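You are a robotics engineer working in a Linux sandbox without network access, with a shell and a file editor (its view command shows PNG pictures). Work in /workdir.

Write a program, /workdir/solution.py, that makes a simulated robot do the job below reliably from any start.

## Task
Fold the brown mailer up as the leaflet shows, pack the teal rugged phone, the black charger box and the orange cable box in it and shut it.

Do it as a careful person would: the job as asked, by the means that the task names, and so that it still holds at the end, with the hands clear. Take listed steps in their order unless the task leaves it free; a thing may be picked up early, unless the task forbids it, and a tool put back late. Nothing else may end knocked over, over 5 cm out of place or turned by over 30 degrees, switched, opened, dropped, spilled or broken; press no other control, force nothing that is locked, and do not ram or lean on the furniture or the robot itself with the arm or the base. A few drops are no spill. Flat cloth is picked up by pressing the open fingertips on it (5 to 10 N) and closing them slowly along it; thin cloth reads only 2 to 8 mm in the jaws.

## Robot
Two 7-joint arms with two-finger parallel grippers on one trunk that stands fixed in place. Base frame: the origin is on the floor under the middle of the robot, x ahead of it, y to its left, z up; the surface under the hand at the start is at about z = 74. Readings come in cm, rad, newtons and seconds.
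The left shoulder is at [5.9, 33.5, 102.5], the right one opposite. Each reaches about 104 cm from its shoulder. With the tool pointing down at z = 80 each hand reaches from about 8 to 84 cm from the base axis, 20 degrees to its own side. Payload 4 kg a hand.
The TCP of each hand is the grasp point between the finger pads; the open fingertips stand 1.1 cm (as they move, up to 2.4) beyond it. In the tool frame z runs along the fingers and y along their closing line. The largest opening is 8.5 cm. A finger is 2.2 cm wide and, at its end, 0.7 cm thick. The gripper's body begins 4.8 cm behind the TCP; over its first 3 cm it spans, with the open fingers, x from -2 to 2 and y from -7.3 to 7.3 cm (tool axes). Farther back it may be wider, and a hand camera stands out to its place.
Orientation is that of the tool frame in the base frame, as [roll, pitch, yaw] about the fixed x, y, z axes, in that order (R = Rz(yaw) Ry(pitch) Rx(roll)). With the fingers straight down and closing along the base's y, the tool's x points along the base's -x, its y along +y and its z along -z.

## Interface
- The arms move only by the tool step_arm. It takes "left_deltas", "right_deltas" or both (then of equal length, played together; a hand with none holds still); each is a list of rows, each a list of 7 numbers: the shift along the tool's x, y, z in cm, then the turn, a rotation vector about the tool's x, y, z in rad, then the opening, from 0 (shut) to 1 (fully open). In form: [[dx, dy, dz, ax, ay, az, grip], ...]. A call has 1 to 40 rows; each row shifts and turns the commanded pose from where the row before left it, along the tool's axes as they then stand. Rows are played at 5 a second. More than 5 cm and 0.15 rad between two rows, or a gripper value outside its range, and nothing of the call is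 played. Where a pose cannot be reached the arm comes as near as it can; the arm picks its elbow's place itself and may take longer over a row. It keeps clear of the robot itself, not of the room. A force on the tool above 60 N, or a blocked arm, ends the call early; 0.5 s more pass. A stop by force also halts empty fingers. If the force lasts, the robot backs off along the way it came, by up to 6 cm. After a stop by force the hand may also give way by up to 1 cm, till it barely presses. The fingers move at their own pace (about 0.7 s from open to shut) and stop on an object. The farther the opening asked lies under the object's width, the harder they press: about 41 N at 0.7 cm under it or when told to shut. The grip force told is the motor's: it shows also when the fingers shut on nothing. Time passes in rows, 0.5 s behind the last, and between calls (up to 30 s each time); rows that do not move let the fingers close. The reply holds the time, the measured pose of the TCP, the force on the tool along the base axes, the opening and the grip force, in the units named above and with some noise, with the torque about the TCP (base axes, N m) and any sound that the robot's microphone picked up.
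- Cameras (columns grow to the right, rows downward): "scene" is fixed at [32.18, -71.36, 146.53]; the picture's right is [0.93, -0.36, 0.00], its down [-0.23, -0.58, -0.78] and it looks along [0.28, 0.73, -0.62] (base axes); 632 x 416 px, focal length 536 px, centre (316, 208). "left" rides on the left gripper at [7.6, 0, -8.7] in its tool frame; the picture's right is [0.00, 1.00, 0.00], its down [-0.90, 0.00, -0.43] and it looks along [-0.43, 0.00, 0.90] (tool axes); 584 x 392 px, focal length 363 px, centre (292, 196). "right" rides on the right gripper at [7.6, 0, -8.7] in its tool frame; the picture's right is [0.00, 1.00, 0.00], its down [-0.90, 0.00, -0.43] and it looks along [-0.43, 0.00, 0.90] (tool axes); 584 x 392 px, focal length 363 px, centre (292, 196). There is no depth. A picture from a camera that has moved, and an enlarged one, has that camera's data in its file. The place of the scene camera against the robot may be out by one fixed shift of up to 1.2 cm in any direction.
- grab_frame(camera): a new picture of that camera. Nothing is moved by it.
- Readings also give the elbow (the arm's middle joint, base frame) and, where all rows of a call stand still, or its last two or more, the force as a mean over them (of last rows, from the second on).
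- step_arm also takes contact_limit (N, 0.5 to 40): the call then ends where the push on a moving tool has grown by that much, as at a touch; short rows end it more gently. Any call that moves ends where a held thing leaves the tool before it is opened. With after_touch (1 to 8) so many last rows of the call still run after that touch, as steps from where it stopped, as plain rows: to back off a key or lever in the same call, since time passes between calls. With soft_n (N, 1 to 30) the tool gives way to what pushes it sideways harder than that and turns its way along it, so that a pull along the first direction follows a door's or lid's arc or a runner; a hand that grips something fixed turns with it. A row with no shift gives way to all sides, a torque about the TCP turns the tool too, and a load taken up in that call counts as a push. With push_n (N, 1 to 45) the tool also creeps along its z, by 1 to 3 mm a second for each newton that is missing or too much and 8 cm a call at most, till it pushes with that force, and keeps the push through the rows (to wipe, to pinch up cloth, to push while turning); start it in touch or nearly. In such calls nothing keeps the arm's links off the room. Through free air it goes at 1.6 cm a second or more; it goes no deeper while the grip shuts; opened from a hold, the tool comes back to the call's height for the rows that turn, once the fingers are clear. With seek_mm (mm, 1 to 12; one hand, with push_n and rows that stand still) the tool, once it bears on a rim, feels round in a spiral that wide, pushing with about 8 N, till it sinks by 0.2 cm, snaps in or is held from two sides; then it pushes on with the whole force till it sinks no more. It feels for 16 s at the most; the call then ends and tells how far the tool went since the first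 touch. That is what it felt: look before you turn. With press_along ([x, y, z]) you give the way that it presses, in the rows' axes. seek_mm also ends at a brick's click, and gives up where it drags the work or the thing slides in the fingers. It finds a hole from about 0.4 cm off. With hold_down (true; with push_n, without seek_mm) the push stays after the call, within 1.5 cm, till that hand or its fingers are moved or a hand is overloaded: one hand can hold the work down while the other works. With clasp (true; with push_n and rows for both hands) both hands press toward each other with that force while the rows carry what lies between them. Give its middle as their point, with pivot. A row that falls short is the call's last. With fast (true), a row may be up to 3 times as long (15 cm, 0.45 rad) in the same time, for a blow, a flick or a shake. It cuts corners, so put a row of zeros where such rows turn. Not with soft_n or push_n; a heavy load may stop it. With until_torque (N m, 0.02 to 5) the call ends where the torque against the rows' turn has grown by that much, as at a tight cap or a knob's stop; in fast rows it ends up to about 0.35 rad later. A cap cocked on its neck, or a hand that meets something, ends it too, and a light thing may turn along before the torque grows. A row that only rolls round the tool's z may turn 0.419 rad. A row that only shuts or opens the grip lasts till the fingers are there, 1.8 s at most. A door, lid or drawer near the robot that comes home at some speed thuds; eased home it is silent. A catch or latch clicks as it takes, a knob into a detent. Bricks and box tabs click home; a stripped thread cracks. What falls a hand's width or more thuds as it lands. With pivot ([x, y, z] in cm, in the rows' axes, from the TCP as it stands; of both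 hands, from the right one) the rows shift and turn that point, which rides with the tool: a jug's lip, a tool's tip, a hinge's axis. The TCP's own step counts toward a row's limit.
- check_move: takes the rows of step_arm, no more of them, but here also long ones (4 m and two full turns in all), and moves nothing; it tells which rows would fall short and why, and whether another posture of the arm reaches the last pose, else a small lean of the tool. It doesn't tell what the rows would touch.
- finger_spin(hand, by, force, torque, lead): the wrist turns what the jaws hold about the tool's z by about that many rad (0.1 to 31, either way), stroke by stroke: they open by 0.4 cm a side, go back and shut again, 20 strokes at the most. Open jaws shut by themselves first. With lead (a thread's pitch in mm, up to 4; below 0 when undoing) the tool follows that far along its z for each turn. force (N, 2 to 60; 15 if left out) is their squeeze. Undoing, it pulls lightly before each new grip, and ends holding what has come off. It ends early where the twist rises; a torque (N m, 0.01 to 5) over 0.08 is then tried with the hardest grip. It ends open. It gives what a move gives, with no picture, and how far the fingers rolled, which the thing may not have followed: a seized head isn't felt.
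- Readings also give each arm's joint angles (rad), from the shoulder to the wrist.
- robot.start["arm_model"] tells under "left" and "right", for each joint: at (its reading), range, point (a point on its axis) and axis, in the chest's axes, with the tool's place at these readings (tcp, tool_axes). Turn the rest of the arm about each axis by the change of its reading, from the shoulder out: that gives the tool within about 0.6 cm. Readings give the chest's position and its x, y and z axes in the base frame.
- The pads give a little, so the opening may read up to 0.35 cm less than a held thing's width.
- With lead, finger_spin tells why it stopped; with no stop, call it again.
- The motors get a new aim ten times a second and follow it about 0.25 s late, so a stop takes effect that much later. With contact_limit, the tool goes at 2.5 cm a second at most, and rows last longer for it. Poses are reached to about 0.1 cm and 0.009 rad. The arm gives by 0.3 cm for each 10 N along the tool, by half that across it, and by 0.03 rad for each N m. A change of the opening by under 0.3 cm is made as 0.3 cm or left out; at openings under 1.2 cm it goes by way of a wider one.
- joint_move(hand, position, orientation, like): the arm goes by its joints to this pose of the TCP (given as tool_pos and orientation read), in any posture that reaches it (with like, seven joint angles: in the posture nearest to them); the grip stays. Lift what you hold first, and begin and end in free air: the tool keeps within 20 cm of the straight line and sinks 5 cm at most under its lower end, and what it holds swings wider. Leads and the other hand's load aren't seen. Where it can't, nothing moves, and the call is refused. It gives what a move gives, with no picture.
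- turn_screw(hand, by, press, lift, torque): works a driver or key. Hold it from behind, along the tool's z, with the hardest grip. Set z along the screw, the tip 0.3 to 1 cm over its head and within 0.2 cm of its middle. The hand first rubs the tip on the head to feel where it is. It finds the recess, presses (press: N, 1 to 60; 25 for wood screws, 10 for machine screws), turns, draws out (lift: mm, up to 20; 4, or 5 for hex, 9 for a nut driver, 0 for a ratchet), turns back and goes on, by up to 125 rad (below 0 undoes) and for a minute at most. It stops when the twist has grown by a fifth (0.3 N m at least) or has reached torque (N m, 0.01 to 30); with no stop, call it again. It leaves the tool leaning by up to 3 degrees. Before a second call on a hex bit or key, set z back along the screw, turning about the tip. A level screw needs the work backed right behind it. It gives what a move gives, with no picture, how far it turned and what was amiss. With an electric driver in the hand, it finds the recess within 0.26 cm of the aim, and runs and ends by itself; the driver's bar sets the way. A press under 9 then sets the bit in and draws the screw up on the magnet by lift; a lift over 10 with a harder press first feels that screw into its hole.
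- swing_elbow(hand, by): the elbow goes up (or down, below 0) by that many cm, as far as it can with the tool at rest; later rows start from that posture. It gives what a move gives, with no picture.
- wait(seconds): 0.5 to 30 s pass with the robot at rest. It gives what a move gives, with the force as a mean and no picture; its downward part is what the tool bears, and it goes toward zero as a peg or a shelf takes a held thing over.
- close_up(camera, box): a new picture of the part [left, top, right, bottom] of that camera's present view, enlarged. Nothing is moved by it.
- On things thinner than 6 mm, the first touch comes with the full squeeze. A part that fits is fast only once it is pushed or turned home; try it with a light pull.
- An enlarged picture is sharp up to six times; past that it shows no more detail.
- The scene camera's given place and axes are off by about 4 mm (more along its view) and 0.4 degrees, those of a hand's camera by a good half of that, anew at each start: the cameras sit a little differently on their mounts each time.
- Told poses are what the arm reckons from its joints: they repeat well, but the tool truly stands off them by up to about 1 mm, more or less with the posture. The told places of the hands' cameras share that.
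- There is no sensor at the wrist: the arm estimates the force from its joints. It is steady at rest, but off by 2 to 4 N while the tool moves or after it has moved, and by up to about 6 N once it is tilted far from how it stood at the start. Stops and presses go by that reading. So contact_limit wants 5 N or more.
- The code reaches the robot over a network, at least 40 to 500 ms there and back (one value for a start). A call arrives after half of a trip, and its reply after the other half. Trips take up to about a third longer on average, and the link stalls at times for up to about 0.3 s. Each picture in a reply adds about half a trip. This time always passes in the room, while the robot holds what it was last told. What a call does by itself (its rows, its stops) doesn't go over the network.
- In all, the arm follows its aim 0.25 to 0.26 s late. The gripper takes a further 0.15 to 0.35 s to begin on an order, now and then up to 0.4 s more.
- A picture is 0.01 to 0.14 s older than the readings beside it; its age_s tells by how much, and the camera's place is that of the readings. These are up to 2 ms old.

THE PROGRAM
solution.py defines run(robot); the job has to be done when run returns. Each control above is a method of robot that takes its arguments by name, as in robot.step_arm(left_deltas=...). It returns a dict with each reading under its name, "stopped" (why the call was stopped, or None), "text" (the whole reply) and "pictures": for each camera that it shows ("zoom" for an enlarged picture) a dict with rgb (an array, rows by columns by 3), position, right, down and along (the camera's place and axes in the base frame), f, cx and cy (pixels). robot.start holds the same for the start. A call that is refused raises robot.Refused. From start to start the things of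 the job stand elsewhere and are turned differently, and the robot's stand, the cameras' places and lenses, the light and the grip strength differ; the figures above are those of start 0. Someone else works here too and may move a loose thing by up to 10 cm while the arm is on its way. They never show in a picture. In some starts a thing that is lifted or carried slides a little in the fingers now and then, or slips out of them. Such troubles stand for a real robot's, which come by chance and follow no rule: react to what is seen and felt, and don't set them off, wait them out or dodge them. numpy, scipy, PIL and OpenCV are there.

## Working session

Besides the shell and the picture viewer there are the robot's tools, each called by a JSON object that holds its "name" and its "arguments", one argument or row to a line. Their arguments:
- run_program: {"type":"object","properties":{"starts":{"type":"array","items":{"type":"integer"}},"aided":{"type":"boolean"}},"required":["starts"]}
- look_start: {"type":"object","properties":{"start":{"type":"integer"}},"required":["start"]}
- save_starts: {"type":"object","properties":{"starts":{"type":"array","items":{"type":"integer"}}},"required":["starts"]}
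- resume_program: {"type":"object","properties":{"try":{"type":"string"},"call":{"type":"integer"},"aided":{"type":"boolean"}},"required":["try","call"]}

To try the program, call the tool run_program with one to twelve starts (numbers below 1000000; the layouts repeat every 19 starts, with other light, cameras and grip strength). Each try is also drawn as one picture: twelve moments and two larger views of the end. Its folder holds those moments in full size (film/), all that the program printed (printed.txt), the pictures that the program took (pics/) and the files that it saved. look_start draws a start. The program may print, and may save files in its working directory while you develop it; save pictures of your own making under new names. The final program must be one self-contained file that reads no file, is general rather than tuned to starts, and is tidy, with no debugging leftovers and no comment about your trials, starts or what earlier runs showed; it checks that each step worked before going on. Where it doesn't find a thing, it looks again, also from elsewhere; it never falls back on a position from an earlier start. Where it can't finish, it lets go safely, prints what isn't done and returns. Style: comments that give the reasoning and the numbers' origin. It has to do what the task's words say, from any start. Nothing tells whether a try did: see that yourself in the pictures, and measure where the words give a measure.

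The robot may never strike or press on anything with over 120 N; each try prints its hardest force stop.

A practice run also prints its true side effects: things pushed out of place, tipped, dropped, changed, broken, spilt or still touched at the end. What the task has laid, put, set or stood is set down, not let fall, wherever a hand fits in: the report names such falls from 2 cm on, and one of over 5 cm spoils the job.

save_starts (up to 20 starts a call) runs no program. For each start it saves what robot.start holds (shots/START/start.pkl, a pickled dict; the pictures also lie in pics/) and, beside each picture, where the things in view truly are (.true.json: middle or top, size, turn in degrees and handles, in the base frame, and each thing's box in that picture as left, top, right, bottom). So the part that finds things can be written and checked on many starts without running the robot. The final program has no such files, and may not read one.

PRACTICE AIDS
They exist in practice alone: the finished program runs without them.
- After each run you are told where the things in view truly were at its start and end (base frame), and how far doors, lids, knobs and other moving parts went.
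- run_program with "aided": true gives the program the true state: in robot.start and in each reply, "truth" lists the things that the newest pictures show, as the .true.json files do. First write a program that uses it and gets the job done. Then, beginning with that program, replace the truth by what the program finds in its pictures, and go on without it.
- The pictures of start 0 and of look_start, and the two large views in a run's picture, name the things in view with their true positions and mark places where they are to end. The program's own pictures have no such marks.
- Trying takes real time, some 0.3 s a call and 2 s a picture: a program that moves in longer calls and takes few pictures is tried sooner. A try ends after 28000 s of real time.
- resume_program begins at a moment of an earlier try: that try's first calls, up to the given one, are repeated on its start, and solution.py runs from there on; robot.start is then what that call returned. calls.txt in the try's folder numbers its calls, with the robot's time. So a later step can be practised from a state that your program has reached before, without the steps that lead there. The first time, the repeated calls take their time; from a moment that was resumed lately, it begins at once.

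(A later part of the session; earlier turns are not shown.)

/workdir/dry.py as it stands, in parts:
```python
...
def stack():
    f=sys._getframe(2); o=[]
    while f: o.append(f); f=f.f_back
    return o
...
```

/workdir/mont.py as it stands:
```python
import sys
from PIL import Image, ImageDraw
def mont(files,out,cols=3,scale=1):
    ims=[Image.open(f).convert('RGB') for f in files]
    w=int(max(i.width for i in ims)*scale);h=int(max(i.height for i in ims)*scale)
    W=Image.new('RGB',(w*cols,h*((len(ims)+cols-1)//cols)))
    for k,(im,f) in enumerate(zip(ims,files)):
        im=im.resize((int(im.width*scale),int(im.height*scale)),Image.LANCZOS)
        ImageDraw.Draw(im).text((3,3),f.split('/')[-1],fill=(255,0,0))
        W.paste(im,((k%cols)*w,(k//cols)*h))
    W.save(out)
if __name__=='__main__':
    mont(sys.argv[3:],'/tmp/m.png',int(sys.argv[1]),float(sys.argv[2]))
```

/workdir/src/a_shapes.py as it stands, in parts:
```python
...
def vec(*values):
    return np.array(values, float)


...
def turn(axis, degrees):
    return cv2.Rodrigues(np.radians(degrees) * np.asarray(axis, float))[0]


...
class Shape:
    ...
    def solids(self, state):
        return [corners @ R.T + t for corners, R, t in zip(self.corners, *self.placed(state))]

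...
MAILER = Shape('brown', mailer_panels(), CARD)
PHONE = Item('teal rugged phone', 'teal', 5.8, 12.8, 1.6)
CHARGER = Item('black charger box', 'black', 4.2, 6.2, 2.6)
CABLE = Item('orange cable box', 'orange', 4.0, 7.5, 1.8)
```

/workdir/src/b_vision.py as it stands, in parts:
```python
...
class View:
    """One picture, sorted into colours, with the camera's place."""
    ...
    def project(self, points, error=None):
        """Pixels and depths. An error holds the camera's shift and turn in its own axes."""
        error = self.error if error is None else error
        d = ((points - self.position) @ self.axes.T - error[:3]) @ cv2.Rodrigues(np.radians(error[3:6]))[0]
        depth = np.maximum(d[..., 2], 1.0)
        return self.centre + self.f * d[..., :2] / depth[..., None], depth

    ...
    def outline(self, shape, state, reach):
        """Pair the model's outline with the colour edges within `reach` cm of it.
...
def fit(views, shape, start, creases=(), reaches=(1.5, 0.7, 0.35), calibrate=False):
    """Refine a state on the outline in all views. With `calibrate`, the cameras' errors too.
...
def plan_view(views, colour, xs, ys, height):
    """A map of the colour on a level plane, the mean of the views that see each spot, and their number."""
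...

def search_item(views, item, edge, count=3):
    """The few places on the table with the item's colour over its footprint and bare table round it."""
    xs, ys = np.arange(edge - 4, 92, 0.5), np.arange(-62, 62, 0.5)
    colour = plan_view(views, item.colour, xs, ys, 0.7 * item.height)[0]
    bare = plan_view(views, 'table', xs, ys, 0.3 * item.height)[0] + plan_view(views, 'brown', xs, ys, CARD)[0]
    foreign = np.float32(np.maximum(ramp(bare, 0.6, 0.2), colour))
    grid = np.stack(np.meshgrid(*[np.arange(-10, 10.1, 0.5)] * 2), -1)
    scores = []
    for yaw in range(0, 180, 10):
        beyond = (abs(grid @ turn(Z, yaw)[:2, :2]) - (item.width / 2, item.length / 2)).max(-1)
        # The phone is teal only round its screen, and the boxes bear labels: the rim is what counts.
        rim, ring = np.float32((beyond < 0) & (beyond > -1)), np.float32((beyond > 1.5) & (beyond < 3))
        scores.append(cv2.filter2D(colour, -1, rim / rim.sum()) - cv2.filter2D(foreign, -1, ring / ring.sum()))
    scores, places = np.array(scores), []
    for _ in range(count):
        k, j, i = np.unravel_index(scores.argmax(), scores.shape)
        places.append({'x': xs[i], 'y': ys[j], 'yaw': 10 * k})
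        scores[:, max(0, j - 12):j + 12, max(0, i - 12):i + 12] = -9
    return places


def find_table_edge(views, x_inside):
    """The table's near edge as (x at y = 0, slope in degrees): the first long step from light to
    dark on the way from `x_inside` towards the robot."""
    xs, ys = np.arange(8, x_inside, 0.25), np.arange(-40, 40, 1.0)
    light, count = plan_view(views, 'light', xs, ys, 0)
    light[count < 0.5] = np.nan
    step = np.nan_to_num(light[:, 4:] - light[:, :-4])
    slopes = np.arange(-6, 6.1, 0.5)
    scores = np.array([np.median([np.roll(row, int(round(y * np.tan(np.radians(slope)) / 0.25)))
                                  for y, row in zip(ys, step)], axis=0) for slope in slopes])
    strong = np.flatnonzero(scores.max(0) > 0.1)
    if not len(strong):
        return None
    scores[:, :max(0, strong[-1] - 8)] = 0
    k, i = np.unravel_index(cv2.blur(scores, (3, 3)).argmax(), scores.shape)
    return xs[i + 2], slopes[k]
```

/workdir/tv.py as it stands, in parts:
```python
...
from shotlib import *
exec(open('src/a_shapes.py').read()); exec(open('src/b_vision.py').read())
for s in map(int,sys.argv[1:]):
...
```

{"name": "run_program", "arguments": {
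  "starts": [12,6,0],
  "aided": true
}}

```text
start 12: the program crashed; ended at 151 s after 52 calls; force stops 0; side effects: none; picture: runs/035_start12/film.png
truly, at the start (base frame, cm): brown mailer middle [60.1, -0.2, 74.1], turned 133.0 degrees; teal rugged phone middle [57.9, 33.8, 74.8], turned -49.0 degrees; brown mailer inside top [59.8, -0.5, 74.3], turned 133.0 degrees; black charger box middle [40.7, -30.0, 75.3], turned 83.0 degrees; orange cable box middle [65.6, -31.0, 74.9], turned -25.0 degrees; brown mailer right inner wall middle [46.4, 14.3, 74.1], turned to 0.0 degrees (shut 90.0, open 0.0); brown mailer right wall top middle [48.8, 11.8, 74.1], turned to 0.0 degrees (shut 90.0, open 0.0); brown mailer right outer wall middle [51.2, 9.2, 74.1], turned to -0.0 degrees (shut 90.0, open 0.0); brown mailer right back ear middle [45.3, 2.5, 74.1], turned to 0.0 degrees (shut 90.0, open 0.0); brown mailer right front ear middle [58.3, 14.7, 74.1], turned to -0.0 degrees (shut 90.0, open 0.0); brown mailer tuck flap middle [40.8, -18.4, 74.1], turned to -0.0 degrees (shut 90.0, open 0.0); brown mailer lid middle [47.0, -12.5, 74.1], turned to -0.0 degrees (shut 90.0, open 0.0); brown mailer right lid wing middle [39.4, -4.5, 74.1], turned to 0.0 degrees (shut 90.0, open 0.0); brown mailer left lid wing middle [54.5, -20.6, 74.1], turned to 0.0 degrees (shut 90.0, open 0.0); brown mailer back wall middle [53.5, -6.4, 74.1], turned to -0.0 degrees (shut 90.0, open 0.0); brown mailer front wall middle [66.6, 5.9, 74.1], turned to 0.0 degrees (shut 90.0, open 0.0)
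truly, at the end (base frame, cm): brown mailer middle [46.1, 1.5, 74.1], turned 174.0 degrees; teal rugged phone middle [57.9, 33.8, 74.8], turned -49.0 degrees; brown mailer inside top [46.1, 1.1, 74.3], turned 174.0 degrees; black charger box middle [40.7, -30.0, 75.3], turned 83.0 degrees; orange cable box middle [65.6, -31.0, 74.9], turned -25.0 degrees; brown mailer tuck flap middle [43.4, -24.8, 74.2], turned to 0.0 degrees (shut 90.0, open 0.0); brown mailer left lid wing middle [55.2, -17.5, 74.2], turned to 0.3 degrees (shut 90.0, open 0.0); brown mailer lid middle [44.3, -16.3, 74.1], turned to 0.0 degrees (shut 90.0, open 0.0); blue narrow plug middle [48.2, 45.3, 74.4], turned -90.0 degrees; blue wide plug middle [48.2, 49.7, 74.4], turned -90.0 degrees; blue usb cable middle [40.1, 47.5, 74.2]; brown mailer front wall middle [47.0, 10.5, 74.2], turned to 0.2 degrees (shut 90.0, open 0.0); black cased phone middle [67.6, 47.5, 79.7], turned -90.0 degrees; brown mailer right lid wing middle [33.3, -15.2, 74.2], turned to 0.1 degrees (shut 90.0, open 0.0); brown mailer back wall middle [45.2, -7.5, 74.1], turned to -0.0 degrees (shut 90.0, open 0.0); brown mailer left back ear middle [57.2, -8.6, 74.2], turned to 0.3 degrees (shut 90.0, open 0.0)
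truly, parts that move: brown mailer right inner wall turns from 90 (shut) to 0 (open) degrees: 0 at the start, 0 to 0 on the way, 0 at the end; brown mailer right wall top turns from 90 (shut) to 0 (open) degrees: 0 at the start, 0 to 0 on the way, 0 at the end; brown mailer right outer wall turns from 90 (shut) to 0 (open) degrees: -0 at the start, -0 to -0 on the way, 0 at the end; brown mailer right back ear turns from 90 (shut) to 0 (open) degrees: 0 at the start, 0 to 0.3 on the way, 0.3 at the end; brown mailer right front ear turns from 90 (shut) to 0 (open) degrees: -0 at the start, -0 to -0 on the way, 0 at the end; brown mailer tuck flap turns from 90 (shut) to 0 (open) degrees: -0 at the start, -0 to -0 on the way, 0 at the end; brown mailer lid turns from 90 (shut) to 0 (open) degrees: -0 at the start, -0 to -0 on the way, 0 at the end; brown mailer right lid wing turns from 90 (shut) to 0 (open) degrees: 0 at the start, 0 to 0.1 on the way, 0.1 at the end
   teal r [ 57.7  33.9 131. ] [-0.2  0.1  0. ]
   black  None None
   orange [ 65.4 -30.9 155.4] [-0.2  0.1  0.4]
#10 t34 survey (60.0 -0.2 133) err -0.1 -0.0 0 (np.float64(30.5), np.float64(0.0))
(np.float64(30.5), np.float64(0.0)) {'teal ': array([ 57.7,  33.9, 131. ]), 'black': None, 'orang': array([ 65.4, -30.9, 155.4])}
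   NOTE 16 ['stopped in row 3 (left hand): the held thing left the tool; the commanded pose is now the measured one']
#22 t66 look (51.5 2.3 156) err -0.2 0.0 0 q0.11
#32 t94 look (47.9 2.1 167) err -0.1 -0.0 -0 q0.09
#42 t122 look (46.5 1.6 172) err -0.1 -0.1 0 q0.13
#52 t149 look (46.0 1.5 174) err -0.1 0.0 0 q0.10
Traceback (most recent call last):
  File "solution.py", line 807, in run
    job.square_up()
    ~~~~~~~~~~~~~^^
  File "solution.py", line 803, in square_up
    self.step('laying the blank square', lambda: self.slide_to(goal), check, 4)
    ~~~~~~~~~^^^^^^^^^^^^^^^^^^^^^^^^^^^^^^^^^^^^^^^^^^^^^^^^^^^^^^^^^^^^^^^^^^
  File "solution.py", line 743, in step
    raise GiveUp(f'{name} did not work')
<run_path>.GiveUp: laying the blank square did not work

start 6: the program ran to its end; ended at 57 s after 23 calls; force stops 0; side effects: none; picture: runs/035_start6/film.png
truly, at the start (base frame, cm): brown mailer middle [33.1, -10.2, 74.1], turned -89.0 degrees; teal rugged phone middle [54.7, 18.4, 74.8], turned -168.0 degrees; brown mailer inside top [33.5, -10.2, 74.3], turned -89.0 degrees; black charger box middle [46.8, -47.7, 75.3], turned 167.0 degrees; orange cable box middle [59.0, -35.0, 74.9], turned 147.0 degrees; brown mailer left back ear middle [41.8, 2.1, 74.1], turned to 0.0 degrees (shut 90.0, open 0.0); brown mailer left outer wall middle [32.9, 2.8, 74.1], turned to -0.0 degrees (shut 90.0, open 0.0); brown mailer left wall top middle [32.8, 6.3, 74.1], turned to 0.0 degrees (shut 90.0, open 0.0); brown mailer left inner wall middle [32.7, 9.7, 74.1], turned to 0.0 degrees (shut 90.0, open 0.0); brown mailer back wall middle [42.2, -10.0, 74.1], turned to -0.0 degrees (shut 90.0, open 0.0); brown mailer left lid wing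 middle [50.9, 1.2, 74.1], turned to 0.0 degrees (shut 90.0, open 0.0); brown mailer left front ear middle [24.0, 1.8, 74.1], turned to -0.0 degrees (shut 90.0, open 0.0); brown mailer lid middle [51.0, -9.8, 74.1], turned to -0.0 degrees (shut 90.0, open 0.0); brown mailer front wall middle [24.1, -10.3, 74.1], turned to 0.0 degrees (shut 90.0, open 0.0); powerbank middle [42.0, -67.0, 75.5], turned -90.0 degrees; powerbank leaflet middle [72.4, -70.0, 87.3], turned -90.0 degrees
truly, at the end (base frame, cm): brown mailer middle [34.9, -8.1, 74.1], turned -90.0 degrees; teal rugged phone middle [54.7, 18.4, 74.8], turned -168.0 degrees; brown mailer inside top [35.3, -8.1, 74.3], turned -90.0 degrees; black charger box middle [46.8, -47.7, 75.3], turned 167.0 degrees; orange cable box middle [59.0, -35.0, 74.9], turned 147.0 degrees; brown mailer right inner wall middle [35.0, -28.0, 74.2], turned to 0.0 degrees (shut 90.0, open 0.0); brown mailer right wall top middle [35.0, -24.6, 74.2], turned to 0.0 degrees (shut 90.0, open 0.0); brown mailer left inner wall middle [34.8, 11.8, 74.2], turned to -0.0 degrees (shut 90.0, open 0.0); brown mailer right back ear middle [43.9, -20.2, 74.2], turned to 0.0 degrees (shut 90.0, open 0.0); blue narrow plug middle [38.2, 40.3, 74.4], turned -90.0 degrees; brown mailer right outer wall middle [35.0, -21.1, 74.2], turned to 0.0 degrees (shut 90.0, open 0.0); brown mailer left wall top middle [34.9, 8.4, 74.2], turned to 0.0 degrees (shut 90.0, open 0.0); black cased phone middle [57.6, 42.5, 79.7], turned -90.0 degrees; brown mailer left back ear middle [43.8, 4.0, 74.2], turned to 0.0 degrees (shut 90.0, open 0.0); brown mailer right lid wing middle [53.0, -19.1, 74.2], turned to 0.0 degrees (shut 90.0, open 0.0); brown mailer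 left outer wall middle [34.9, 4.9, 74.2], turned to 0.0 degrees (shut 90.0, open 0.0)
truly, parts that move: brown mailer left back ear turns from 90 (shut) to 0 (open) degrees: 0 at the start, 0 to 0 on the way, 0 at the end; brown mailer left outer wall turns from 90 (shut) to 0 (open) degrees: -0 at the start, -0 to -0 on the way, 0 at the end; brown mailer left wall top turns from 90 (shut) to 0 (open) degrees: 0 at the start, 0 to 0 on the way, 0 at the end; brown mailer left inner wall turns from 90 (shut) to 0 (open) degrees: 0 at the start, 0 to 0 on the way, -0 at the end; brown mailer back wall turns from 90 (shut) to 0 (open) degrees: -0 at the start, -0 to -0 on the way, 0 at the end; brown mailer left lid wing turns from 90 (shut) to 0 (open) degrees: 0 at the start, 0 to 0.1 on the way, 0.1 at the end; brown mailer left front ear turns from 90 (shut) to 0 (open) degrees: -0 at the start, -0 to -0 on the way, 0 at the end; brown mailer lid turns from 90 (shut) to 0 (open) degrees: -0 at the start, -0 to -0 on the way, -0 at the end
   teal r [54.4 18.3 13. ] [-0.3 -0.1  1. ]
   black  [54.7 17.5 12.7] [ 7.9 65.2 25.7]
   orange [ 58.9 -34.7 146.2] [-0.1  0.3 -0.8]
#10 t24 survey (33.1 -10.2 -89) err -0.0 -0.0 0 (np.float64(20.5), np.float64(0.5))
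(np.float64(20.5), np.float64(0.5)) {'teal ': array([54.4, 18.3, 13. ]), 'black': array([54.7, 17.5, 12.7]), 'orang': array([ 58.9, -34.7, 146.2])}
   NOTE 17 ['stopped in row 2 (left hand): the held thing left the tool; the commanded pose is now the measured one']
#23 t56 look (34.9 -8.1 -90) err -0.0 -0.0 0 q0.94

start 0: the program crashed; ended at 156 s after 55 calls; force stops 0; side effects: none; picture: runs/035_start0/film.png
truly, at the start (base frame, cm): brown mailer middle [48.4, 2.3, 74.1], turned -109.0 degrees; teal rugged phone middle [77.9, 25.4, 74.8], turned 133.0 degrees; brown mailer inside top [48.8, 2.2, 74.3], turned -109.0 degrees; black charger box middle [59.0, -28.4, 75.3], turned 136.0 degrees; orange cable box middle [76.9, -34.6, 74.9], turned 169.0 degrees; brown mailer left inner wall middle [54.9, 21.1, 74.1], turned to 0.0 degrees (shut 90.0, open 0.0); brown mailer left wall top middle [53.8, 17.9, 74.1], turned to -0.0 degrees (shut 90.0, open 0.0); brown mailer left outer wall middle [52.7, 14.6, 74.1], turned to -0.0 degrees (shut 90.0, open 0.0); brown mailer left front ear middle [43.9, 16.7, 74.1], turned to -0.0 degrees (shut 90.0, open 0.0); brown mailer left back ear middle [60.8, 10.9, 74.1], turned to 0.0 degrees (shut 90.0, open 0.0); brown mailer right inner wall middle [41.9, -16.5, 74.1], turned to 0.0 degrees (shut 90.0, open 0.0); brown mailer right back ear middle [52.9, -12.0, 74.1], turned to -0.0 degrees (shut 90.0, open 0.0); brown mailer right wall top middle [43.0, -13.3, 74.1], turned to 0.0 degrees (shut 90.0, open 0.0); brown mailer right outer wall middle [44.1, -10.0, 74.1], turned to -0.0 degrees (shut 90.0, open 0.0); brown mailer front wall middle [39.9, 5.3, 74.1], turned to 0.0 degrees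 (shut 90.0, open 0.0); brown mailer right lid wing middle [61.8, -14.0, 74.1], turned to 0.0 degrees (shut 90.0, open 0.0)
truly, at the end (base frame, cm): brown mailer middle [49.7, 2.1, 74.1], turned -105.0 degrees; teal rugged phone middle [77.9, 25.4, 74.8], turned 133.0 degrees; brown mailer inside top [50.1, 2.0, 74.3], turned -105.0 degrees; black charger box middle [59.0, -28.4, 75.3], turned 136.0 degrees; orange cable box middle [76.9, -34.6, 74.9], turned 169.0 degrees; brown mailer left inner wall middle [55.0, 21.3, 74.2], turned to -0.0 degrees (shut 90.0, open 0.0); blue narrow plug middle [53.2, 45.3, 74.4], turned -90.0 degrees; brown mailer left wall top middle [54.1, 18.0, 74.2], turned to -0.0 degrees (shut 90.0, open 0.0); brown mailer right inner wall middle [44.4, -17.1, 74.2], turned to 0.0 degrees (shut 90.0, open 0.0); brown mailer right back ear middle [55.1, -11.9, 74.2], turned to 0.0 degrees (shut 90.0, open 0.0); brown mailer right wall top middle [45.3, -13.8, 74.2], turned to 0.0 degrees (shut 90.0, open 0.0); blue wide plug middle [53.2, 49.7, 74.4], turned -90.0 degrees; brown mailer left outer wall middle [53.2, 14.7, 74.2], turned to 0.0 degrees (shut 90.0, open 0.0); blue usb cable middle [45.1, 47.5, 74.2]; brown mailer right lid wing middle [64.1, -13.3, 74.2], turned to 0.0 degrees (shut 90.0, open 0.0); brown mailer left front ear middle [44.3, 16.2, 74.2], turned to 0.0 degrees (shut 90.0, open 0.0)
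truly, parts that move: brown mailer left inner wall turns from 90 (shut) to 0 (open) degrees: 0 at the start, 0 to 0 on the way, -0 at the end; brown mailer left wall top turns from 90 (shut) to 0 (open) degrees: -0 at the start, -0 to -0 on the way, -0 at the end; brown mailer left outer wall turns from 90 (shut) to 0 (open) degrees: -0 at the start, -0 to 0.1 on the way, 0 at the end; brown mailer left front ear turns from 90 (shut) to 0 (open) degrees: -0 at the start, -0 to -0 on the way, 0 at the end; brown mailer left back ear turns from 90 (shut) to 0 (open) degrees: 0 at the start, 0 to 0 on the way, 0 at the end; brown mailer right inner wall turns from 90 (shut) to 0 (open) degrees: 0 at the start, 0 to 0 on the way, 0 at the end; brown mailer right back ear turns from 90 (shut) to 0 (open) degrees: -0 at the start, -0 to -0 on the way, 0 at the end; brown mailer right wall top turns from 90 (shut) to 0 (open) degrees: 0 at the start, 0 to 0 on the way, 0 at the end
   teal r None None
   black  [ 58.9 -28.4 136.7] [-0.1  0.   0.7]
   orange [ 76.8 -34.4 169.4] [-0.1  0.2  0.4]
#10 t30 survey (48.4 2.3 -109) err -0.0 -0.0 -0 (np.float64(35.5), np.float64(0.0))
(np.float64(35.5), np.float64(0.0)) {'teal ': None, 'black': array([ 58.9, -28.4, 136.7]), 'orang': array([ 76.8, -34.4, 169.4])}
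#22 t63 look (49.1 2.1 -107) err -0.1 -0.1 0 q0.13
#33 t94 look (49.4 2.1 -106) err -0.0 -0.1 -0 q0.13
#44 t125 look (49.6 2.1 -105) err -0.0 -0.0 1 q0.13
#55 t156 look (49.7 2.1 -105) err -0.0 -0.0 -0 q0.15
Traceback (most recent call last):
  File "solution.py", line 807, in run
    job.square_up()
    ~~~~~~~~~~~~~^^
  File "solution.py", line 803, in square_up
    self.step('laying the blank square', lambda: self.slide_to(goal), check, 4)
    ~~~~~~~~~^^^^^^^^^^^^^^^^^^^^^^^^^^^^^^^^^^^^^^^^^^^^^^^^^^^^^^^^^^^^^^^^^^
  File "solution.py", line 743, in step
    raise GiveUp(f'{name} did not work')
<run_path>.GiveUp: laying the blank square did not work
```

View /workdir/runs/035_start12/film.png

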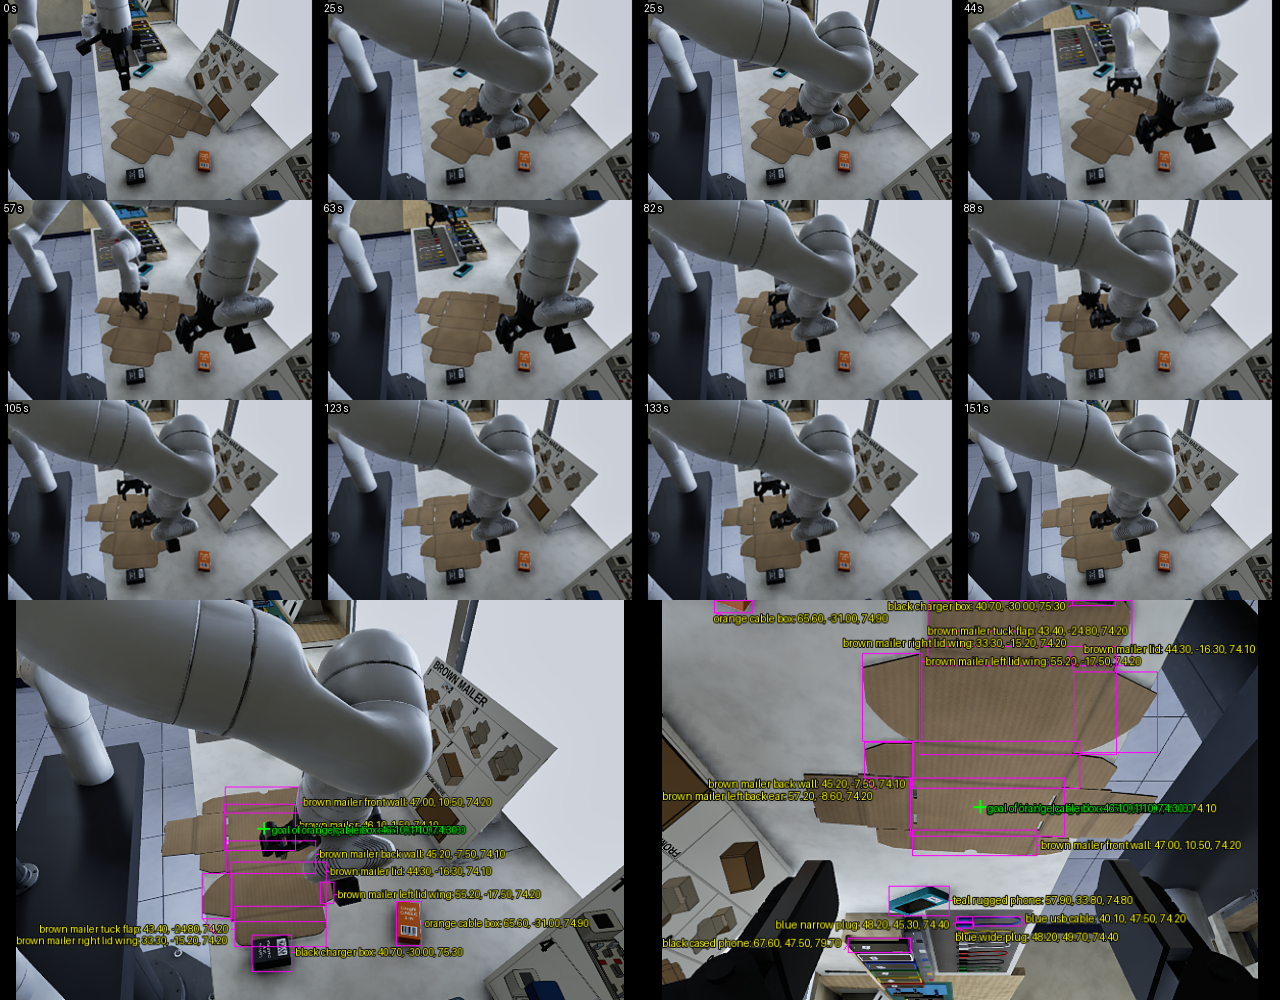

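```bash
cd /workdir; ls -la --time-style=full-iso runs/035_start12 runs/035_start6 runs/035_start0 | cut -c24-120; head -24 runs/035_start12/calls.txt | cut -c1-260
```

```text
nt    4096 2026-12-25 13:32:09.552102580 +0000 .
nt    4096 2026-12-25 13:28:34.900093527 +0000 ..
nt    1098 1970-01-01 00:00:00.000000000 +0000 calls.txt
nt    4096 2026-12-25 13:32:09.540102580 +0000 film
nt 1590976 1970-01-01 00:00:00.000000000 +0000 film.png
nt 3549476 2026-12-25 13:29:20.176095436 +0000 look01.pkl
nt 3549476 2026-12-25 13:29:20.376095445 +0000 look02.pkl
nt 3549475 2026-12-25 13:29:20.608095455 +0000 look03.pkl
nt 4338624 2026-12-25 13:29:20.616095455 +0000 look04.pkl
nt 2172635 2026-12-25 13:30:05.328097341 +0000 look05.pkl
nt 2172606 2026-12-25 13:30:46.876099093 +0000 look06.pkl
nt 2172605 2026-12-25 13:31:21.809702996 +0000 look07.pkl
nt 2172631 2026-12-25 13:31:59.196102144 +0000 look08.pkl
nt    4096 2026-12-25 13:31:57.732870071 +0000 pics
nt    1209 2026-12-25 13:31:59.196102144 +0000 printed.txt
nt   41973 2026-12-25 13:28:34.902725735 +0000 solution.py



nt    4096 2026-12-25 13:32:39.904103861 +0000 .
nt    4096 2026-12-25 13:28:34.900093527 +0000 ..
nt    1039 1970-01-01 00:00:00.000000000 +0000 calls.txt
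nt    4096 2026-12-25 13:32:39.892103860 +0000 film
nt 1564243 1970-01-01 00:00:00.000000000 +0000 film.png
nt 3549628 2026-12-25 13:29:24.508095619 +0000 look01.pkl
nt 3549628 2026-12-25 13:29:24.744095629 +0000 look02.pkl
nt 3549627 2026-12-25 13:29:24.948095638 +0000 look03.pkl
nt 4338755 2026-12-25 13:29:24.952095638 +0000 look04.pkl
nt 2172628 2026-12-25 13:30:21.030093513 +0000 look05.pkl
nt 2172602 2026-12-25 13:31:06.738600537 +0000 look06.pkl
nt 2172579 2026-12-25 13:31:46.657022088 +0000 look07.pkl
nt 2172579 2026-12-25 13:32:29.785426446 +0000 look08.pkl
nt    4096 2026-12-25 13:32:28.389049638 +0000 pics
nt    1319 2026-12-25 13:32:29.788103434 +0000 printed.txt
nt   41973 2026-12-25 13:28:34.416080377 +0000 solution.py



nt    4096 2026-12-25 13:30:12.492097643 +0000 .
nt    4096 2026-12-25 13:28:34.900093527 +0000 ..
nt     450 1970-01-01 00:00:00.000000000 +0000 calls.txt
nt    4096 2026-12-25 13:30:12.480097643 +0000 film
nt 1453596 1970-01-01 00:00:00.000000000 +0000 film.png
nt 3549352 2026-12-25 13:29:11.744095081 +0000 look01.pkl
nt 3549352 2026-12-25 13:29:11.944095089 +0000 look02.pkl
nt 3549351 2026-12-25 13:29:12.172095099 +0000 look03.pkl
nt 4338474 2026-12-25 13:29:12.180095099 +0000 look04.pkl
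nt 2173128 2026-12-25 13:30:04.503132682 +0000 look05.pkl
nt    4096 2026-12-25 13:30:04.381783536 +0000 pics
nt     536 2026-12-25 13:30:04.503132682 +0000 printed.txt
nt   41973 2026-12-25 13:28:34.239007430 +0000 solution.py
1 12.1 s joint_move
2 24.6 s joint_move
3 25.1 s grab_frame
4 25.8 s grab_frame
5 26.4 s grab_frame
6 27.8 s close_up
7 31.1 s step_arm
8 31.5 s grab_frame
9 34.2 s step_arm
10 34.8 s grab_frame
11 44.0 s step_arm
12 45.3 s step_arm
13 47.6 s step_arm
14 49.1 s step_arm
15 56.6 s step_arm
16 57.9 s step_arm
17 59.2 s step_arm
18 63.2 s joint_move
19 65.5 s joint_move
20 66.0 s grab_frame
21 66.7 s grab_frame
22 67.2 s close_up
23 76.8 s step_arm
24 78.1 s step_arm
```

```bash
cd /workdir; ls runs/035_start12/pics | head -12; python3 mont.py 5 0.55 $(for s in 12 6 0; do ls runs/035_start$s/pics/*.png | grep -v /000_ | sed -n '1,3p;5,6p'; done)
```

```text
000_left.json
000_left.png
000_right.json
000_right.png
000_scene.json
000_scene.png
005_scene.json
005_scene.png
006_left.json
006_left.png
007_right.json
007_right.png
```

View /tmp/m.png

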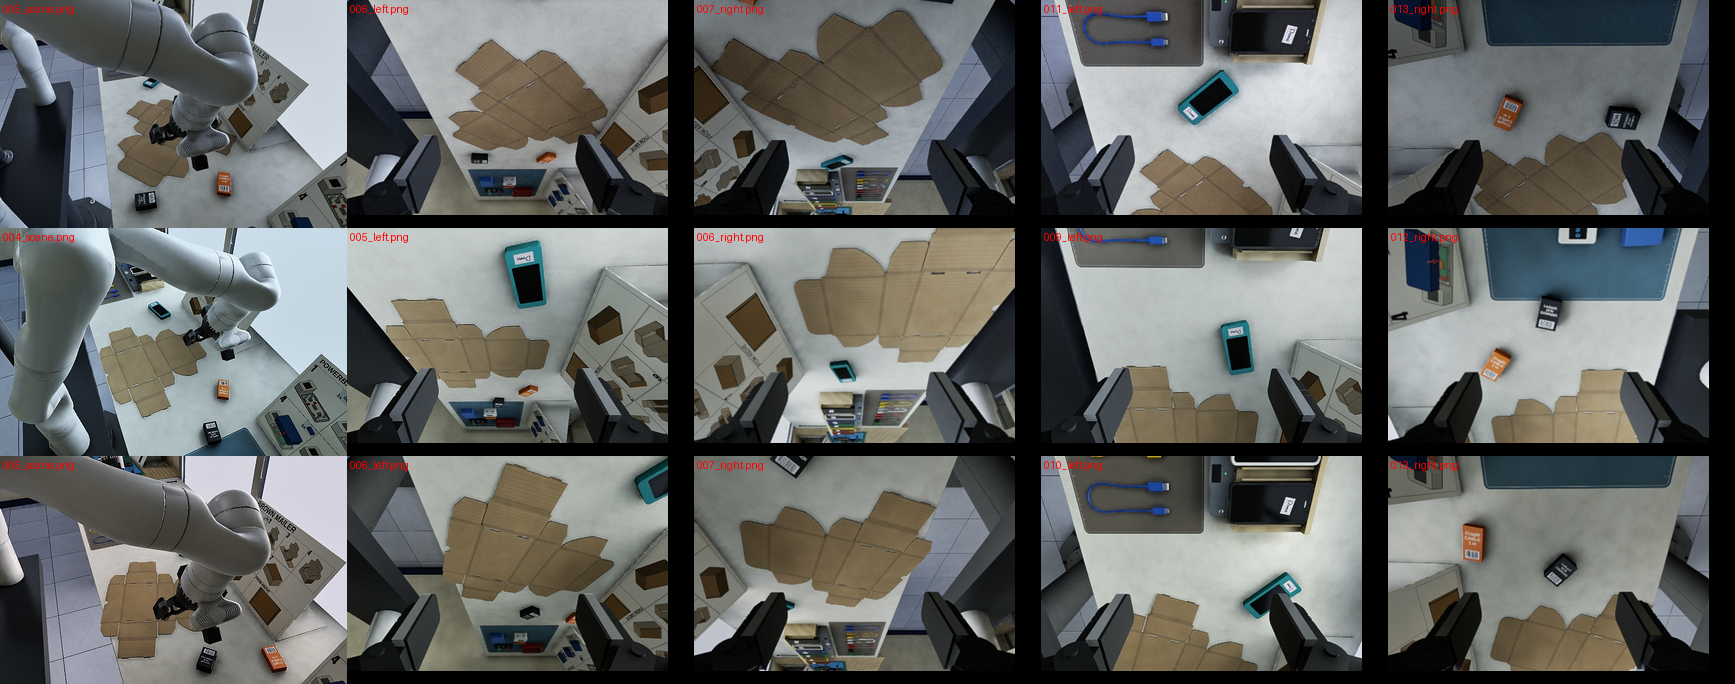

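```bash
cd /workdir; cat > off.py <<'E'
"""offline helpers for look pickles"""
import pickle,glob,sys,numpy as np,cv2
np.set_printoptions(precision=2,suppress=True,linewidth=220)
for f in('a_shapes','b_vision','c_motion','d_job'): exec(open(f'/workdir/src/{f}.py').read())
def load(f):
    d=pickle.load(open(f,'rb')); d['V']=[View(c,p,r,d['errors'][c]) for c,p,r in d['views']]; return d
def overlay(d,things,out='/tmp/m.png',views=None,scale=1,cols=3):
    ims=[]
    for v,(c,p,r) in zip(d['V'],d['views']):
        im=np.ascontiguousarray(p['rgb']).copy(); im=(im*(0.6+0.4*v.open[...,None])).astype(np.uint8); im=cv2.resize(im,None,fx=scale,fy=scale,interpolation=cv2.INTER_CUBIC)
        for (shape,st),col in zip(things,[(0,255,0),(255,0,255),(255,255,0),(0,255,255)]*5):
            for s in shape.solids(st):
                px=(v.project(s[len(s)//2:] if shape is MAILER else s)[0]+.5)*scale-.5
                cv2.polylines(im,[np.int32(np.clip(px,-3000,3000)*16) if shape is MAILER else cv2.convexHull(np.int32(np.clip(px,-3000,3000)*16))],True,col,1,cv2.LINE_AA,4)
        c=np.zeros((int(416*scale),int(632*scale),3),np.uint8); h,w=min(im.shape[0],c.shape[0]),min(im.shape[1],c.shape[1]); c[:h,:w]=im[:h,:w]; ims.append(c)
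    if views is not None: ims=[ims[i] for i in views]
    cols=min(cols,len(ims))
    while len(ims)%cols: ims.append(ims[0]*0)
    im=np.vstack([np.hstack(ims[i:i+cols]) for i in range(0,len(ims),cols)])
    if out: cv2.imwrite(out,im[...,::-1])
    return im
E
cat > /tmp/t.py <<'E'
exec(open('off.py').read())
for s in (12,6,0):
    d=load(f'runs/035_start{s}/look01.pkl')
    for item in (PHONE,CHARGER,CABLE):
        t=d['truth'][item.name]; print(s,item.name,t['centre'],t['yaw'])
        for st in search_item(d['V'],item,d['edge'][0])+[dict(x=t['centre'][0],y=t['centre'][1],yaw=t['yaw'])]:
            r,q=fit(d['V'],item,st); print('   ',np.round(list(st.values()),1),np.round(list(r.values()),1),round(q,2),[(len(o[0]),o[3]) for o in [v.outline(item,r,.35) for v in d['V']]])
E
python3 /tmp/t.py
```

```text
12 teal rugged phone [57.9, 33.8, 74.8] -49.0
    [ 57.5  34.  130. ] [ 57.7  33.9 131. ] 0.9 [(0, 0), (0, 0), (59, 60), (61, 61), (0, 0)]
    [ 38. -52.   0.] [ 37.7 -51.7   1.2] 0.48 [(0, 0), (30, 62), (0, 0), (0, 0), (21, 33)]
    [ 64.5 -52.    0. ] [ 64.2 -51.6  -1.2] 0.44 [(0, 0), (30, 61), (0, 0), (0, 0), (21, 33)]
    [ 57.9  33.8 -49. ] [ 57.7  33.9 -49.2] 0.91 [(0, 0), (0, 0), (59, 60), (61, 61), (0, 0)]
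12 black charger box [40.7, -30.0, 75.3] 83.0
    [74.  61.5 90. ] [74.5 67.1 92.1] 0.45 [(0, 0), (0, 0), (21, 34), (0, 0), (0, 0)]
    [ 39.5 -30.5 170. ] [ 39.6 -30.9 174.3] 0.42 [(26, 45), (25, 44), (0, 0), (0, 0), (6, 26)]
    [66.  61.5 90. ] [65.9 64.  81.5] 0.32 [(0, 0), (0, 0), (24, 47), (0, 0), (0, 0)]
    [ 40.7 -30.   83. ] [ 40.8 -30.   82.9] 0.73 [(28, 42), (32, 42), (0, 0), (0, 0), (17, 23)]
12 orange cable box [65.6, -31.0, 74.9] -25.0
    [ 65.5 -31.  150. ] [ 65.4 -30.9 155.4] 0.77 [(36, 38), (29, 36), (0, 0), (0, 0), (38, 38)]
    [ 83.   -8.5 160. ] [ 83.2  -9.2 179.2] 0.2 [(3, 26), (7, 36), (9, 24), (0, 0), (0, 0)]
    [ 90.    1.5 130. ] [ 90.2   1.2 128.8] 0.25 [(0, 0), (2, 22), (9, 23), (0, 0), (0, 0)]
    [ 65.6 -31.  -25. ] [ 65.4 -30.9 -24.6] 0.78 [(36, 38), (29, 36), (0, 0), (0, 0), (38, 38)]
6 teal rugged phone [54.7, 18.4, 74.8] -168.0
    [54.5 18.5 10. ] [54.4 18.3 13. ] 0.81 [(20, 20), (62, 62), (54, 60), (78, 78), (0, 0)]
    [ 69.  -59.5   0. ] [ 69.  -58.5 -14.1] 0.22 [(26, 48), (0, 61), (0, 0), (0, 0), (24, 44)]
    [ 54.5 -57.    0. ] [ 54.9 -56.7   0.2] 0.4 [(25, 35), (30, 83), (0, 0), (0, 0), (14, 50)]
    [  54.7   18.4 -168. ] [  54.4   18.3 -167. ] 0.82 [(20, 20), (61, 61), (54, 60), (78, 78), (0, 0)]
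6 black charger box [46.8, -47.7, 75.3] 167.0
    [ 16.5 -46.5  90. ] [ 17.2 -46.2  90. ] 0.42 [(0, 0), (0, 0), (0, 0), (0, 0), (17, 27)]
    [54.5 17.  10. ] [54.7 17.5 12.7] 0.61 [(10, 13), (36, 36), (13, 35), (39, 39), (0, 0)]
    [ 16.5 -30.5  90. ] [ 17.6 -29.3  89.1] 0.25 [(9, 40), (0, 0), (0, 0), (0, 0), (0, 0)]
    [ 46.8 -47.7 167. ] [ 46.6 -47.6 167.3] 0.68 [(23, 34), (27, 36), (0, 0), (0, 0), (37, 40)]
6 orange cable box [59.0, -35.0, 74.9] 147.0
    [ 59.  -34.5 140. ] [ 58.9 -34.7 146.2] 0.66 [(31, 39), (28, 36), (0, 0), (0, 0), (19, 19)]
    [35.5 52.  90. ] [35.8 49.3 94. ] 0.16 [(0, 0), (0, 0), (13, 42), (0, 0), (0, 0)]
    [73.5 -8.  50. ] [73.  -7.4 38.1] 0.12 [(0, 0), (0, 14), (6, 36), (0, 0), (0, 0)]
    [ 59. -35. 147.] [ 58.9 -34.7 146.5] 0.67 [(31, 39), (28, 36), (0, 0), (0, 0), (20, 20)]
0 teal rugged phone [77.9, 25.4, 74.8] 133.0
    [ 43. -52.   0.] [ 42.8 -51.6   0.8] 0.42 [(0, 0), (30, 64), (0, 0), (0, 0), (17, 25)]
    [ 46.5 -62.   90. ] [ 47.6 -67.3  91.2] 0.41 [(0, 0), (33, 71), (0, 0), (0, 0), (0, 0)]
    [ 69. -52.   0.] [ 69.1 -52.   -0.8] 0.49 [(0, 0), (30, 61), (0, 0), (0, 0), (17, 25)]
    [ 77.9  25.4 133. ] [ 78.   25.2 132.7] 0.9 [(0, 0), (21, 22), (0, 0), (29, 30), (0, 0)]
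0 black charger box [59.0, -28.4, 75.3] 136.0
    [ 58.5 -29.  140. ] [ 58.9 -28.4 136.7] 0.89 [(31, 35), (32, 34), (15, 15), (0, 0), (29, 34)]
    [79. 46.  0.] [79.1 47.2  1.1] 0.42 [(0, 0), (0, 0), (0, 0), (18, 35), (0, 0)]
    [67.  61.5  0. ] [68.2 61.9  7.9] 0.15 [(0, 0), (0, 0), (11, 34), (0, 0), (0, 0)]
    [ 59.  -28.4 136. ] [ 58.9 -28.4 136.3] 0.89 [(31, 35), (32, 34), (15, 15), (0, 0), (29, 34)]
0 orange cable box [76.9, -34.6, 74.9] 169.0
    [ 76.5 -35.  170. ] [ 76.8 -34.4 169.4] 0.92 [(34, 36), (0, 0), (0, 0), (0, 0), (34, 36)]
    [ 85.  -17.5  10. ] [ 86.  -17.2  -2.6] 0.21 [(9, 36), (3, 20), (0, 0), (0, 0), (0, 0)]
    [50.5 56.5 90. ] [50.4 56.  98.3] 0.1 [(0, 0), (0, 0), (13, 37), (0, 9), (0, 0)]
    [ 76.9 -34.6 169. ] [ 76.8 -34.5 170.1] 0.93 [(34, 36), (0, 0), (0, 0), (0, 0), (34, 36)]
```

```bash
cd /workdir
python3 - <<'E'
import re
p='src/b_vision.py'; s=open(p).read()
a=s.index('def search_item'); b=s.index('def find_table_edge')
s=s[:a]+'''def search_item(views, item, edge, count=5):
    """The few places on the table with the item's colour over its footprint and none round it."""
    xs, ys = np.arange(edge - 2, 92, 0.5), np.arange(-60, 60, 0.5)
    colour, seen = plan_view(views, item.colour, xs, ys, item.height)
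    seen = np.minimum(seen, 1)
    grid = np.stack(np.meshgrid(*[np.arange(-10, 10.1, 0.5)] * 2), -1)

    def mean(area, unseen):
        # A hidden spot counts half as much as a seen one, and as `unseen`.
        area, weight = np.float32(area), 0.5 + 0.5 * seen
        return cv2.filter2D(colour * seen + unseen * 0.5 * (1 - seen), -1, area) / cv2.filter2D(weight, -1, area)

    scores = []
    for yaw in range(0, 180, 10):
        beyond = (abs(grid @ turn(Z, yaw)[:2, :2]) - (item.width / 2, item.length / 2)).max(-1)
        # The phone is teal only round its screen, and the boxes bear labels: the rim is what counts.
        scores.append(mean((beyond < 0) & (beyond > -1), 0) - 2 * mean((beyond > 1.2) & (beyond < 3), 0.1))
    scores, places = np.array(scores), []
    for _ in range(count):
        k, j, i = np.unravel_index(scores.argmax(), scores.shape)
        places.append({'x': xs[i], 'y': ys[j], 'yaw': 10 * k})
        scores[:, max(0, j - 10):j + 10, max(0, i - 10):i + 10] = -9
    return places


'''+s[b:]
open(p,'w').write(s)
E
cat > /tmp/t.py <<'E'
exec(open('off.py').read())
import time
for s in (12,6,0):
    d=load(f'runs/035_start{s}/look01.pkl')
    for item in (PHONE,CHARGER,CABLE):
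        t=d['truth'][item.name]; print(s,item.name,t['centre'],t['yaw']); t0=time.time()
        for st in search_item(d['V'],item,d['edge'][0]):
            R=[fit(d['V'],item,{**st,'yaw':st['yaw']+k}) for k in (0,60,120)]; r,q=max(R,key=lambda r:r[1]); print('   ',np.round(list(st.values()),1),np.round(list(r.values()),1),np.round([x[1] for x in R],2))
        print(time.time()-t0)
E
python3 /tmp/t.py
```

```text
12 teal rugged phone [57.9, 33.8, 74.8] -49.0
    [ 57.5  33.5 130. ] [ 57.7  33.9 130.7] [0.91 0.1  0.24]
    [ 80.  -46.5   0. ] [ 79.8 -46.7   3.6] [0.11 0.01 0.03]
    [ 80. -54.   0.] [ 80.  -53.2 -10.7] [0.25 0.12 0.11]
    [43.  47.5 90. ] [42.9 47.5 91.5] [0.38 0.09 0.13]
    [ 85. -50.  90.] [ 84.2 -50.4  78.5] [0.31 0.   0.15]
0.7575893402099609
12 black charger box [40.7, -30.0, 75.3] 83.0
    [ 40.  -30.5  10. ] [ 40.7 -30.   83.5] [0.23 0.7  0.45]
    [ 29.  22. 110.] [ 28.3  22.5 178.3] [0.2  0.31 0.04]
    [ 58.  34. 150.] [ 58.3  32.2 221.2] [0.22 0.24 0.12]
    [ 91.5 -49.    0. ] [ 92.8 -47.4   9.1] [0.18 0.08 0.08]
    [29.  27.5 90. ] [ 28.3  26.5 180.3] [0.31 0.33 0.4 ]
0.6725430488586426
12 orange cable box [65.6, -31.0, 74.9] -25.0
    [ 65. -31. 150.] [ 65.4 -30.9 155.3] [0.77 0.19 0.28]
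    [47. 52.  0.] [47.2 52.7  3.2] [0.12 0.1  0.08]
    [82. -9. 20.] [83.2 -9.3  0.4] [0.2  0.05 0.15]
    [45.5 57.  70. ] [ 44.2  54.9 128.4] [0.18 0.18 0.12]
    [ 50.5  57.  110. ] [ 51.4  55.9 112.4] [0.18 0.12 0.1 ]
0.7502977848052979
6 teal rugged phone [54.7, 18.4, 74.8] -168.0
    [54.5 18.5 10. ] [54.4 18.3 13. ] [0.81 0.17 0.12]
    [ 69.5 -60.    0. ] [ 69.  -58.5 -14.3] [0.21 0.06 0.05]
    [53.5 23.5 10. ] [53.4 22.9 12.8] [0.45 0.07 0.08]
    [55.5 13.  10. ] [55.2 15.  13.1] [0.52 0.3  0.26]
    [18.5 34.   0. ] [17.4 34.  -0.1] [0.45 0.   0.  ]
0.7431573867797852
6 black charger box [46.8, -47.7, 75.3] 167.0
    [54.5 17.5 10. ] [54.7 17.5 12.9] [0.61 0.16 0.16]
    [ 18.5 -46.5  90. ] [ 17.2 -46.2  90.1] [0.42 0.2  0.4 ]
    [ 18.5 -33.    0. ] [ 18.4 -31.7  -3.4] [0.28 0.28 0.15]
    [18.5 38.5 90. ] [ 18.2  38.6 177.4] [0.18 0.25 0.25]
    [ 84.5 -48.  160. ] [ 85.  -47.9 163.7] [0.57 0.3  0.32]
0.6495091915130615
6 orange cable box [59.0, -35.0, 74.9] 147.0
    [ 59.  -34.5 150. ] [ 58.9 -34.7 146.6] [0.63 0.22 0.3 ]
    [37.5 47.   0. ] [ 35.   49.5 131.5] [0.08 0.12 0.15]
    [39. 53.  0.] [ 41.6  51.6 126.1] [0.08 0.15 0.18]
    [73. -8. 80.] [ 73.8  -9.1 127.2] [0.02 0.26 0.12]
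    [ 91.   13.5 150. ] [ 91.   13.5 150. ] [0. 0. 0.]
0.5518107414245605
0 teal rugged phone [77.9, 25.4, 74.8] 133.0
    [ 77.5  26.  140. ] [ 78.   25.2 132.7] [0.91 0.   0.09]
    [77.5 20.5 40. ] [ 78.   25.2 131.4] [0.71 0.88 0.02]
    [47.  47.5 90. ] [48.1 48.1 89.6] [0.39 0.13 0.11]
    [ 72.   19.5 140. ] [ 72.1  19.6 135.3] [0.18 0.06 0.01]
    [72. 25. 60.] [72.8 25.7 42.6] [0.28 0.02 0.03]
0.6923503875732422
0 black charger box [59.0, -28.4, 75.3] 136.0
    [ 59.  -28.5 120. ] [ 58.9 -28.4 136. ] [0.89 0.58 0.25]
    [78.  46.5  0. ] [79.  47.3  1.3] [0.45 0.38 0.1 ]
    [ 76.  25. 130.] [ 76.4  25.  121.4] [0.15 0.08 0.05]
    [33.5 25.5 90. ] [ 33.5  26.3 177.4] [0.15 0.18 0.18]
    [ 34.  -31.5  40. ] [ 33.4 -31.9 179.9] [0.07 0.   0.16]
0.653876543045044
0 orange cable box [76.9, -34.6, 74.9] 169.0
    [ 76.5 -34.5 170. ] [ 76.8 -34.4 169.6] [0.9  0.25 0.2 ]
    [ 84.5 -18.   10. ] [ 84.7 -19.6  45.6] [0.2  0.23 0.13]
    [52.  52.5  0. ] [ 51.1  53.5 123. ] [0.11 0.11 0.12]
    [ 75.5 -41.    0. ] [ 75.9 -40.8  -6.4] [0.22 0.15 0.16]
    [ 54.5  57.5 110. ] [ 55.6  58.2 103.4] [0.2  0.2  0.13]
0.836768388748169
```

```bash
cd /workdir; cat > /tmp/t.py <<'E'
exec(open('off.py').read())
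rows=[]
for s in (12,6,0):
    d=load(f'runs/035_start{s}/look01.pkl'); t=d['truth'][CHARGER.name]; row=[]
    for i in (0,4):
        v=d['V'][i]; u,w=np.int32(v.project(vec(*t['centre']))[0]); rgb=d['views'][i][1]['rgb']; h=60 if i else 36
        for im in (rgb,np.uint8(255*np.dstack([v.colours['black'],v.colours['teal'],v.colours['black']]))):
            c=cv2.getRectSubPix(np.ascontiguousarray(im),(2*h,2*h),(float(u),float(w))); row.append(cv2.resize(c,(300,300),interpolation=cv2.INTER_NEAREST))
    rows.append(np.hstack(row))
cv2.imwrite('/tmp/m.png',np.vstack(rows)[...,::-1])
E
python3 /tmp/t.py
```

```text
(no output)
```

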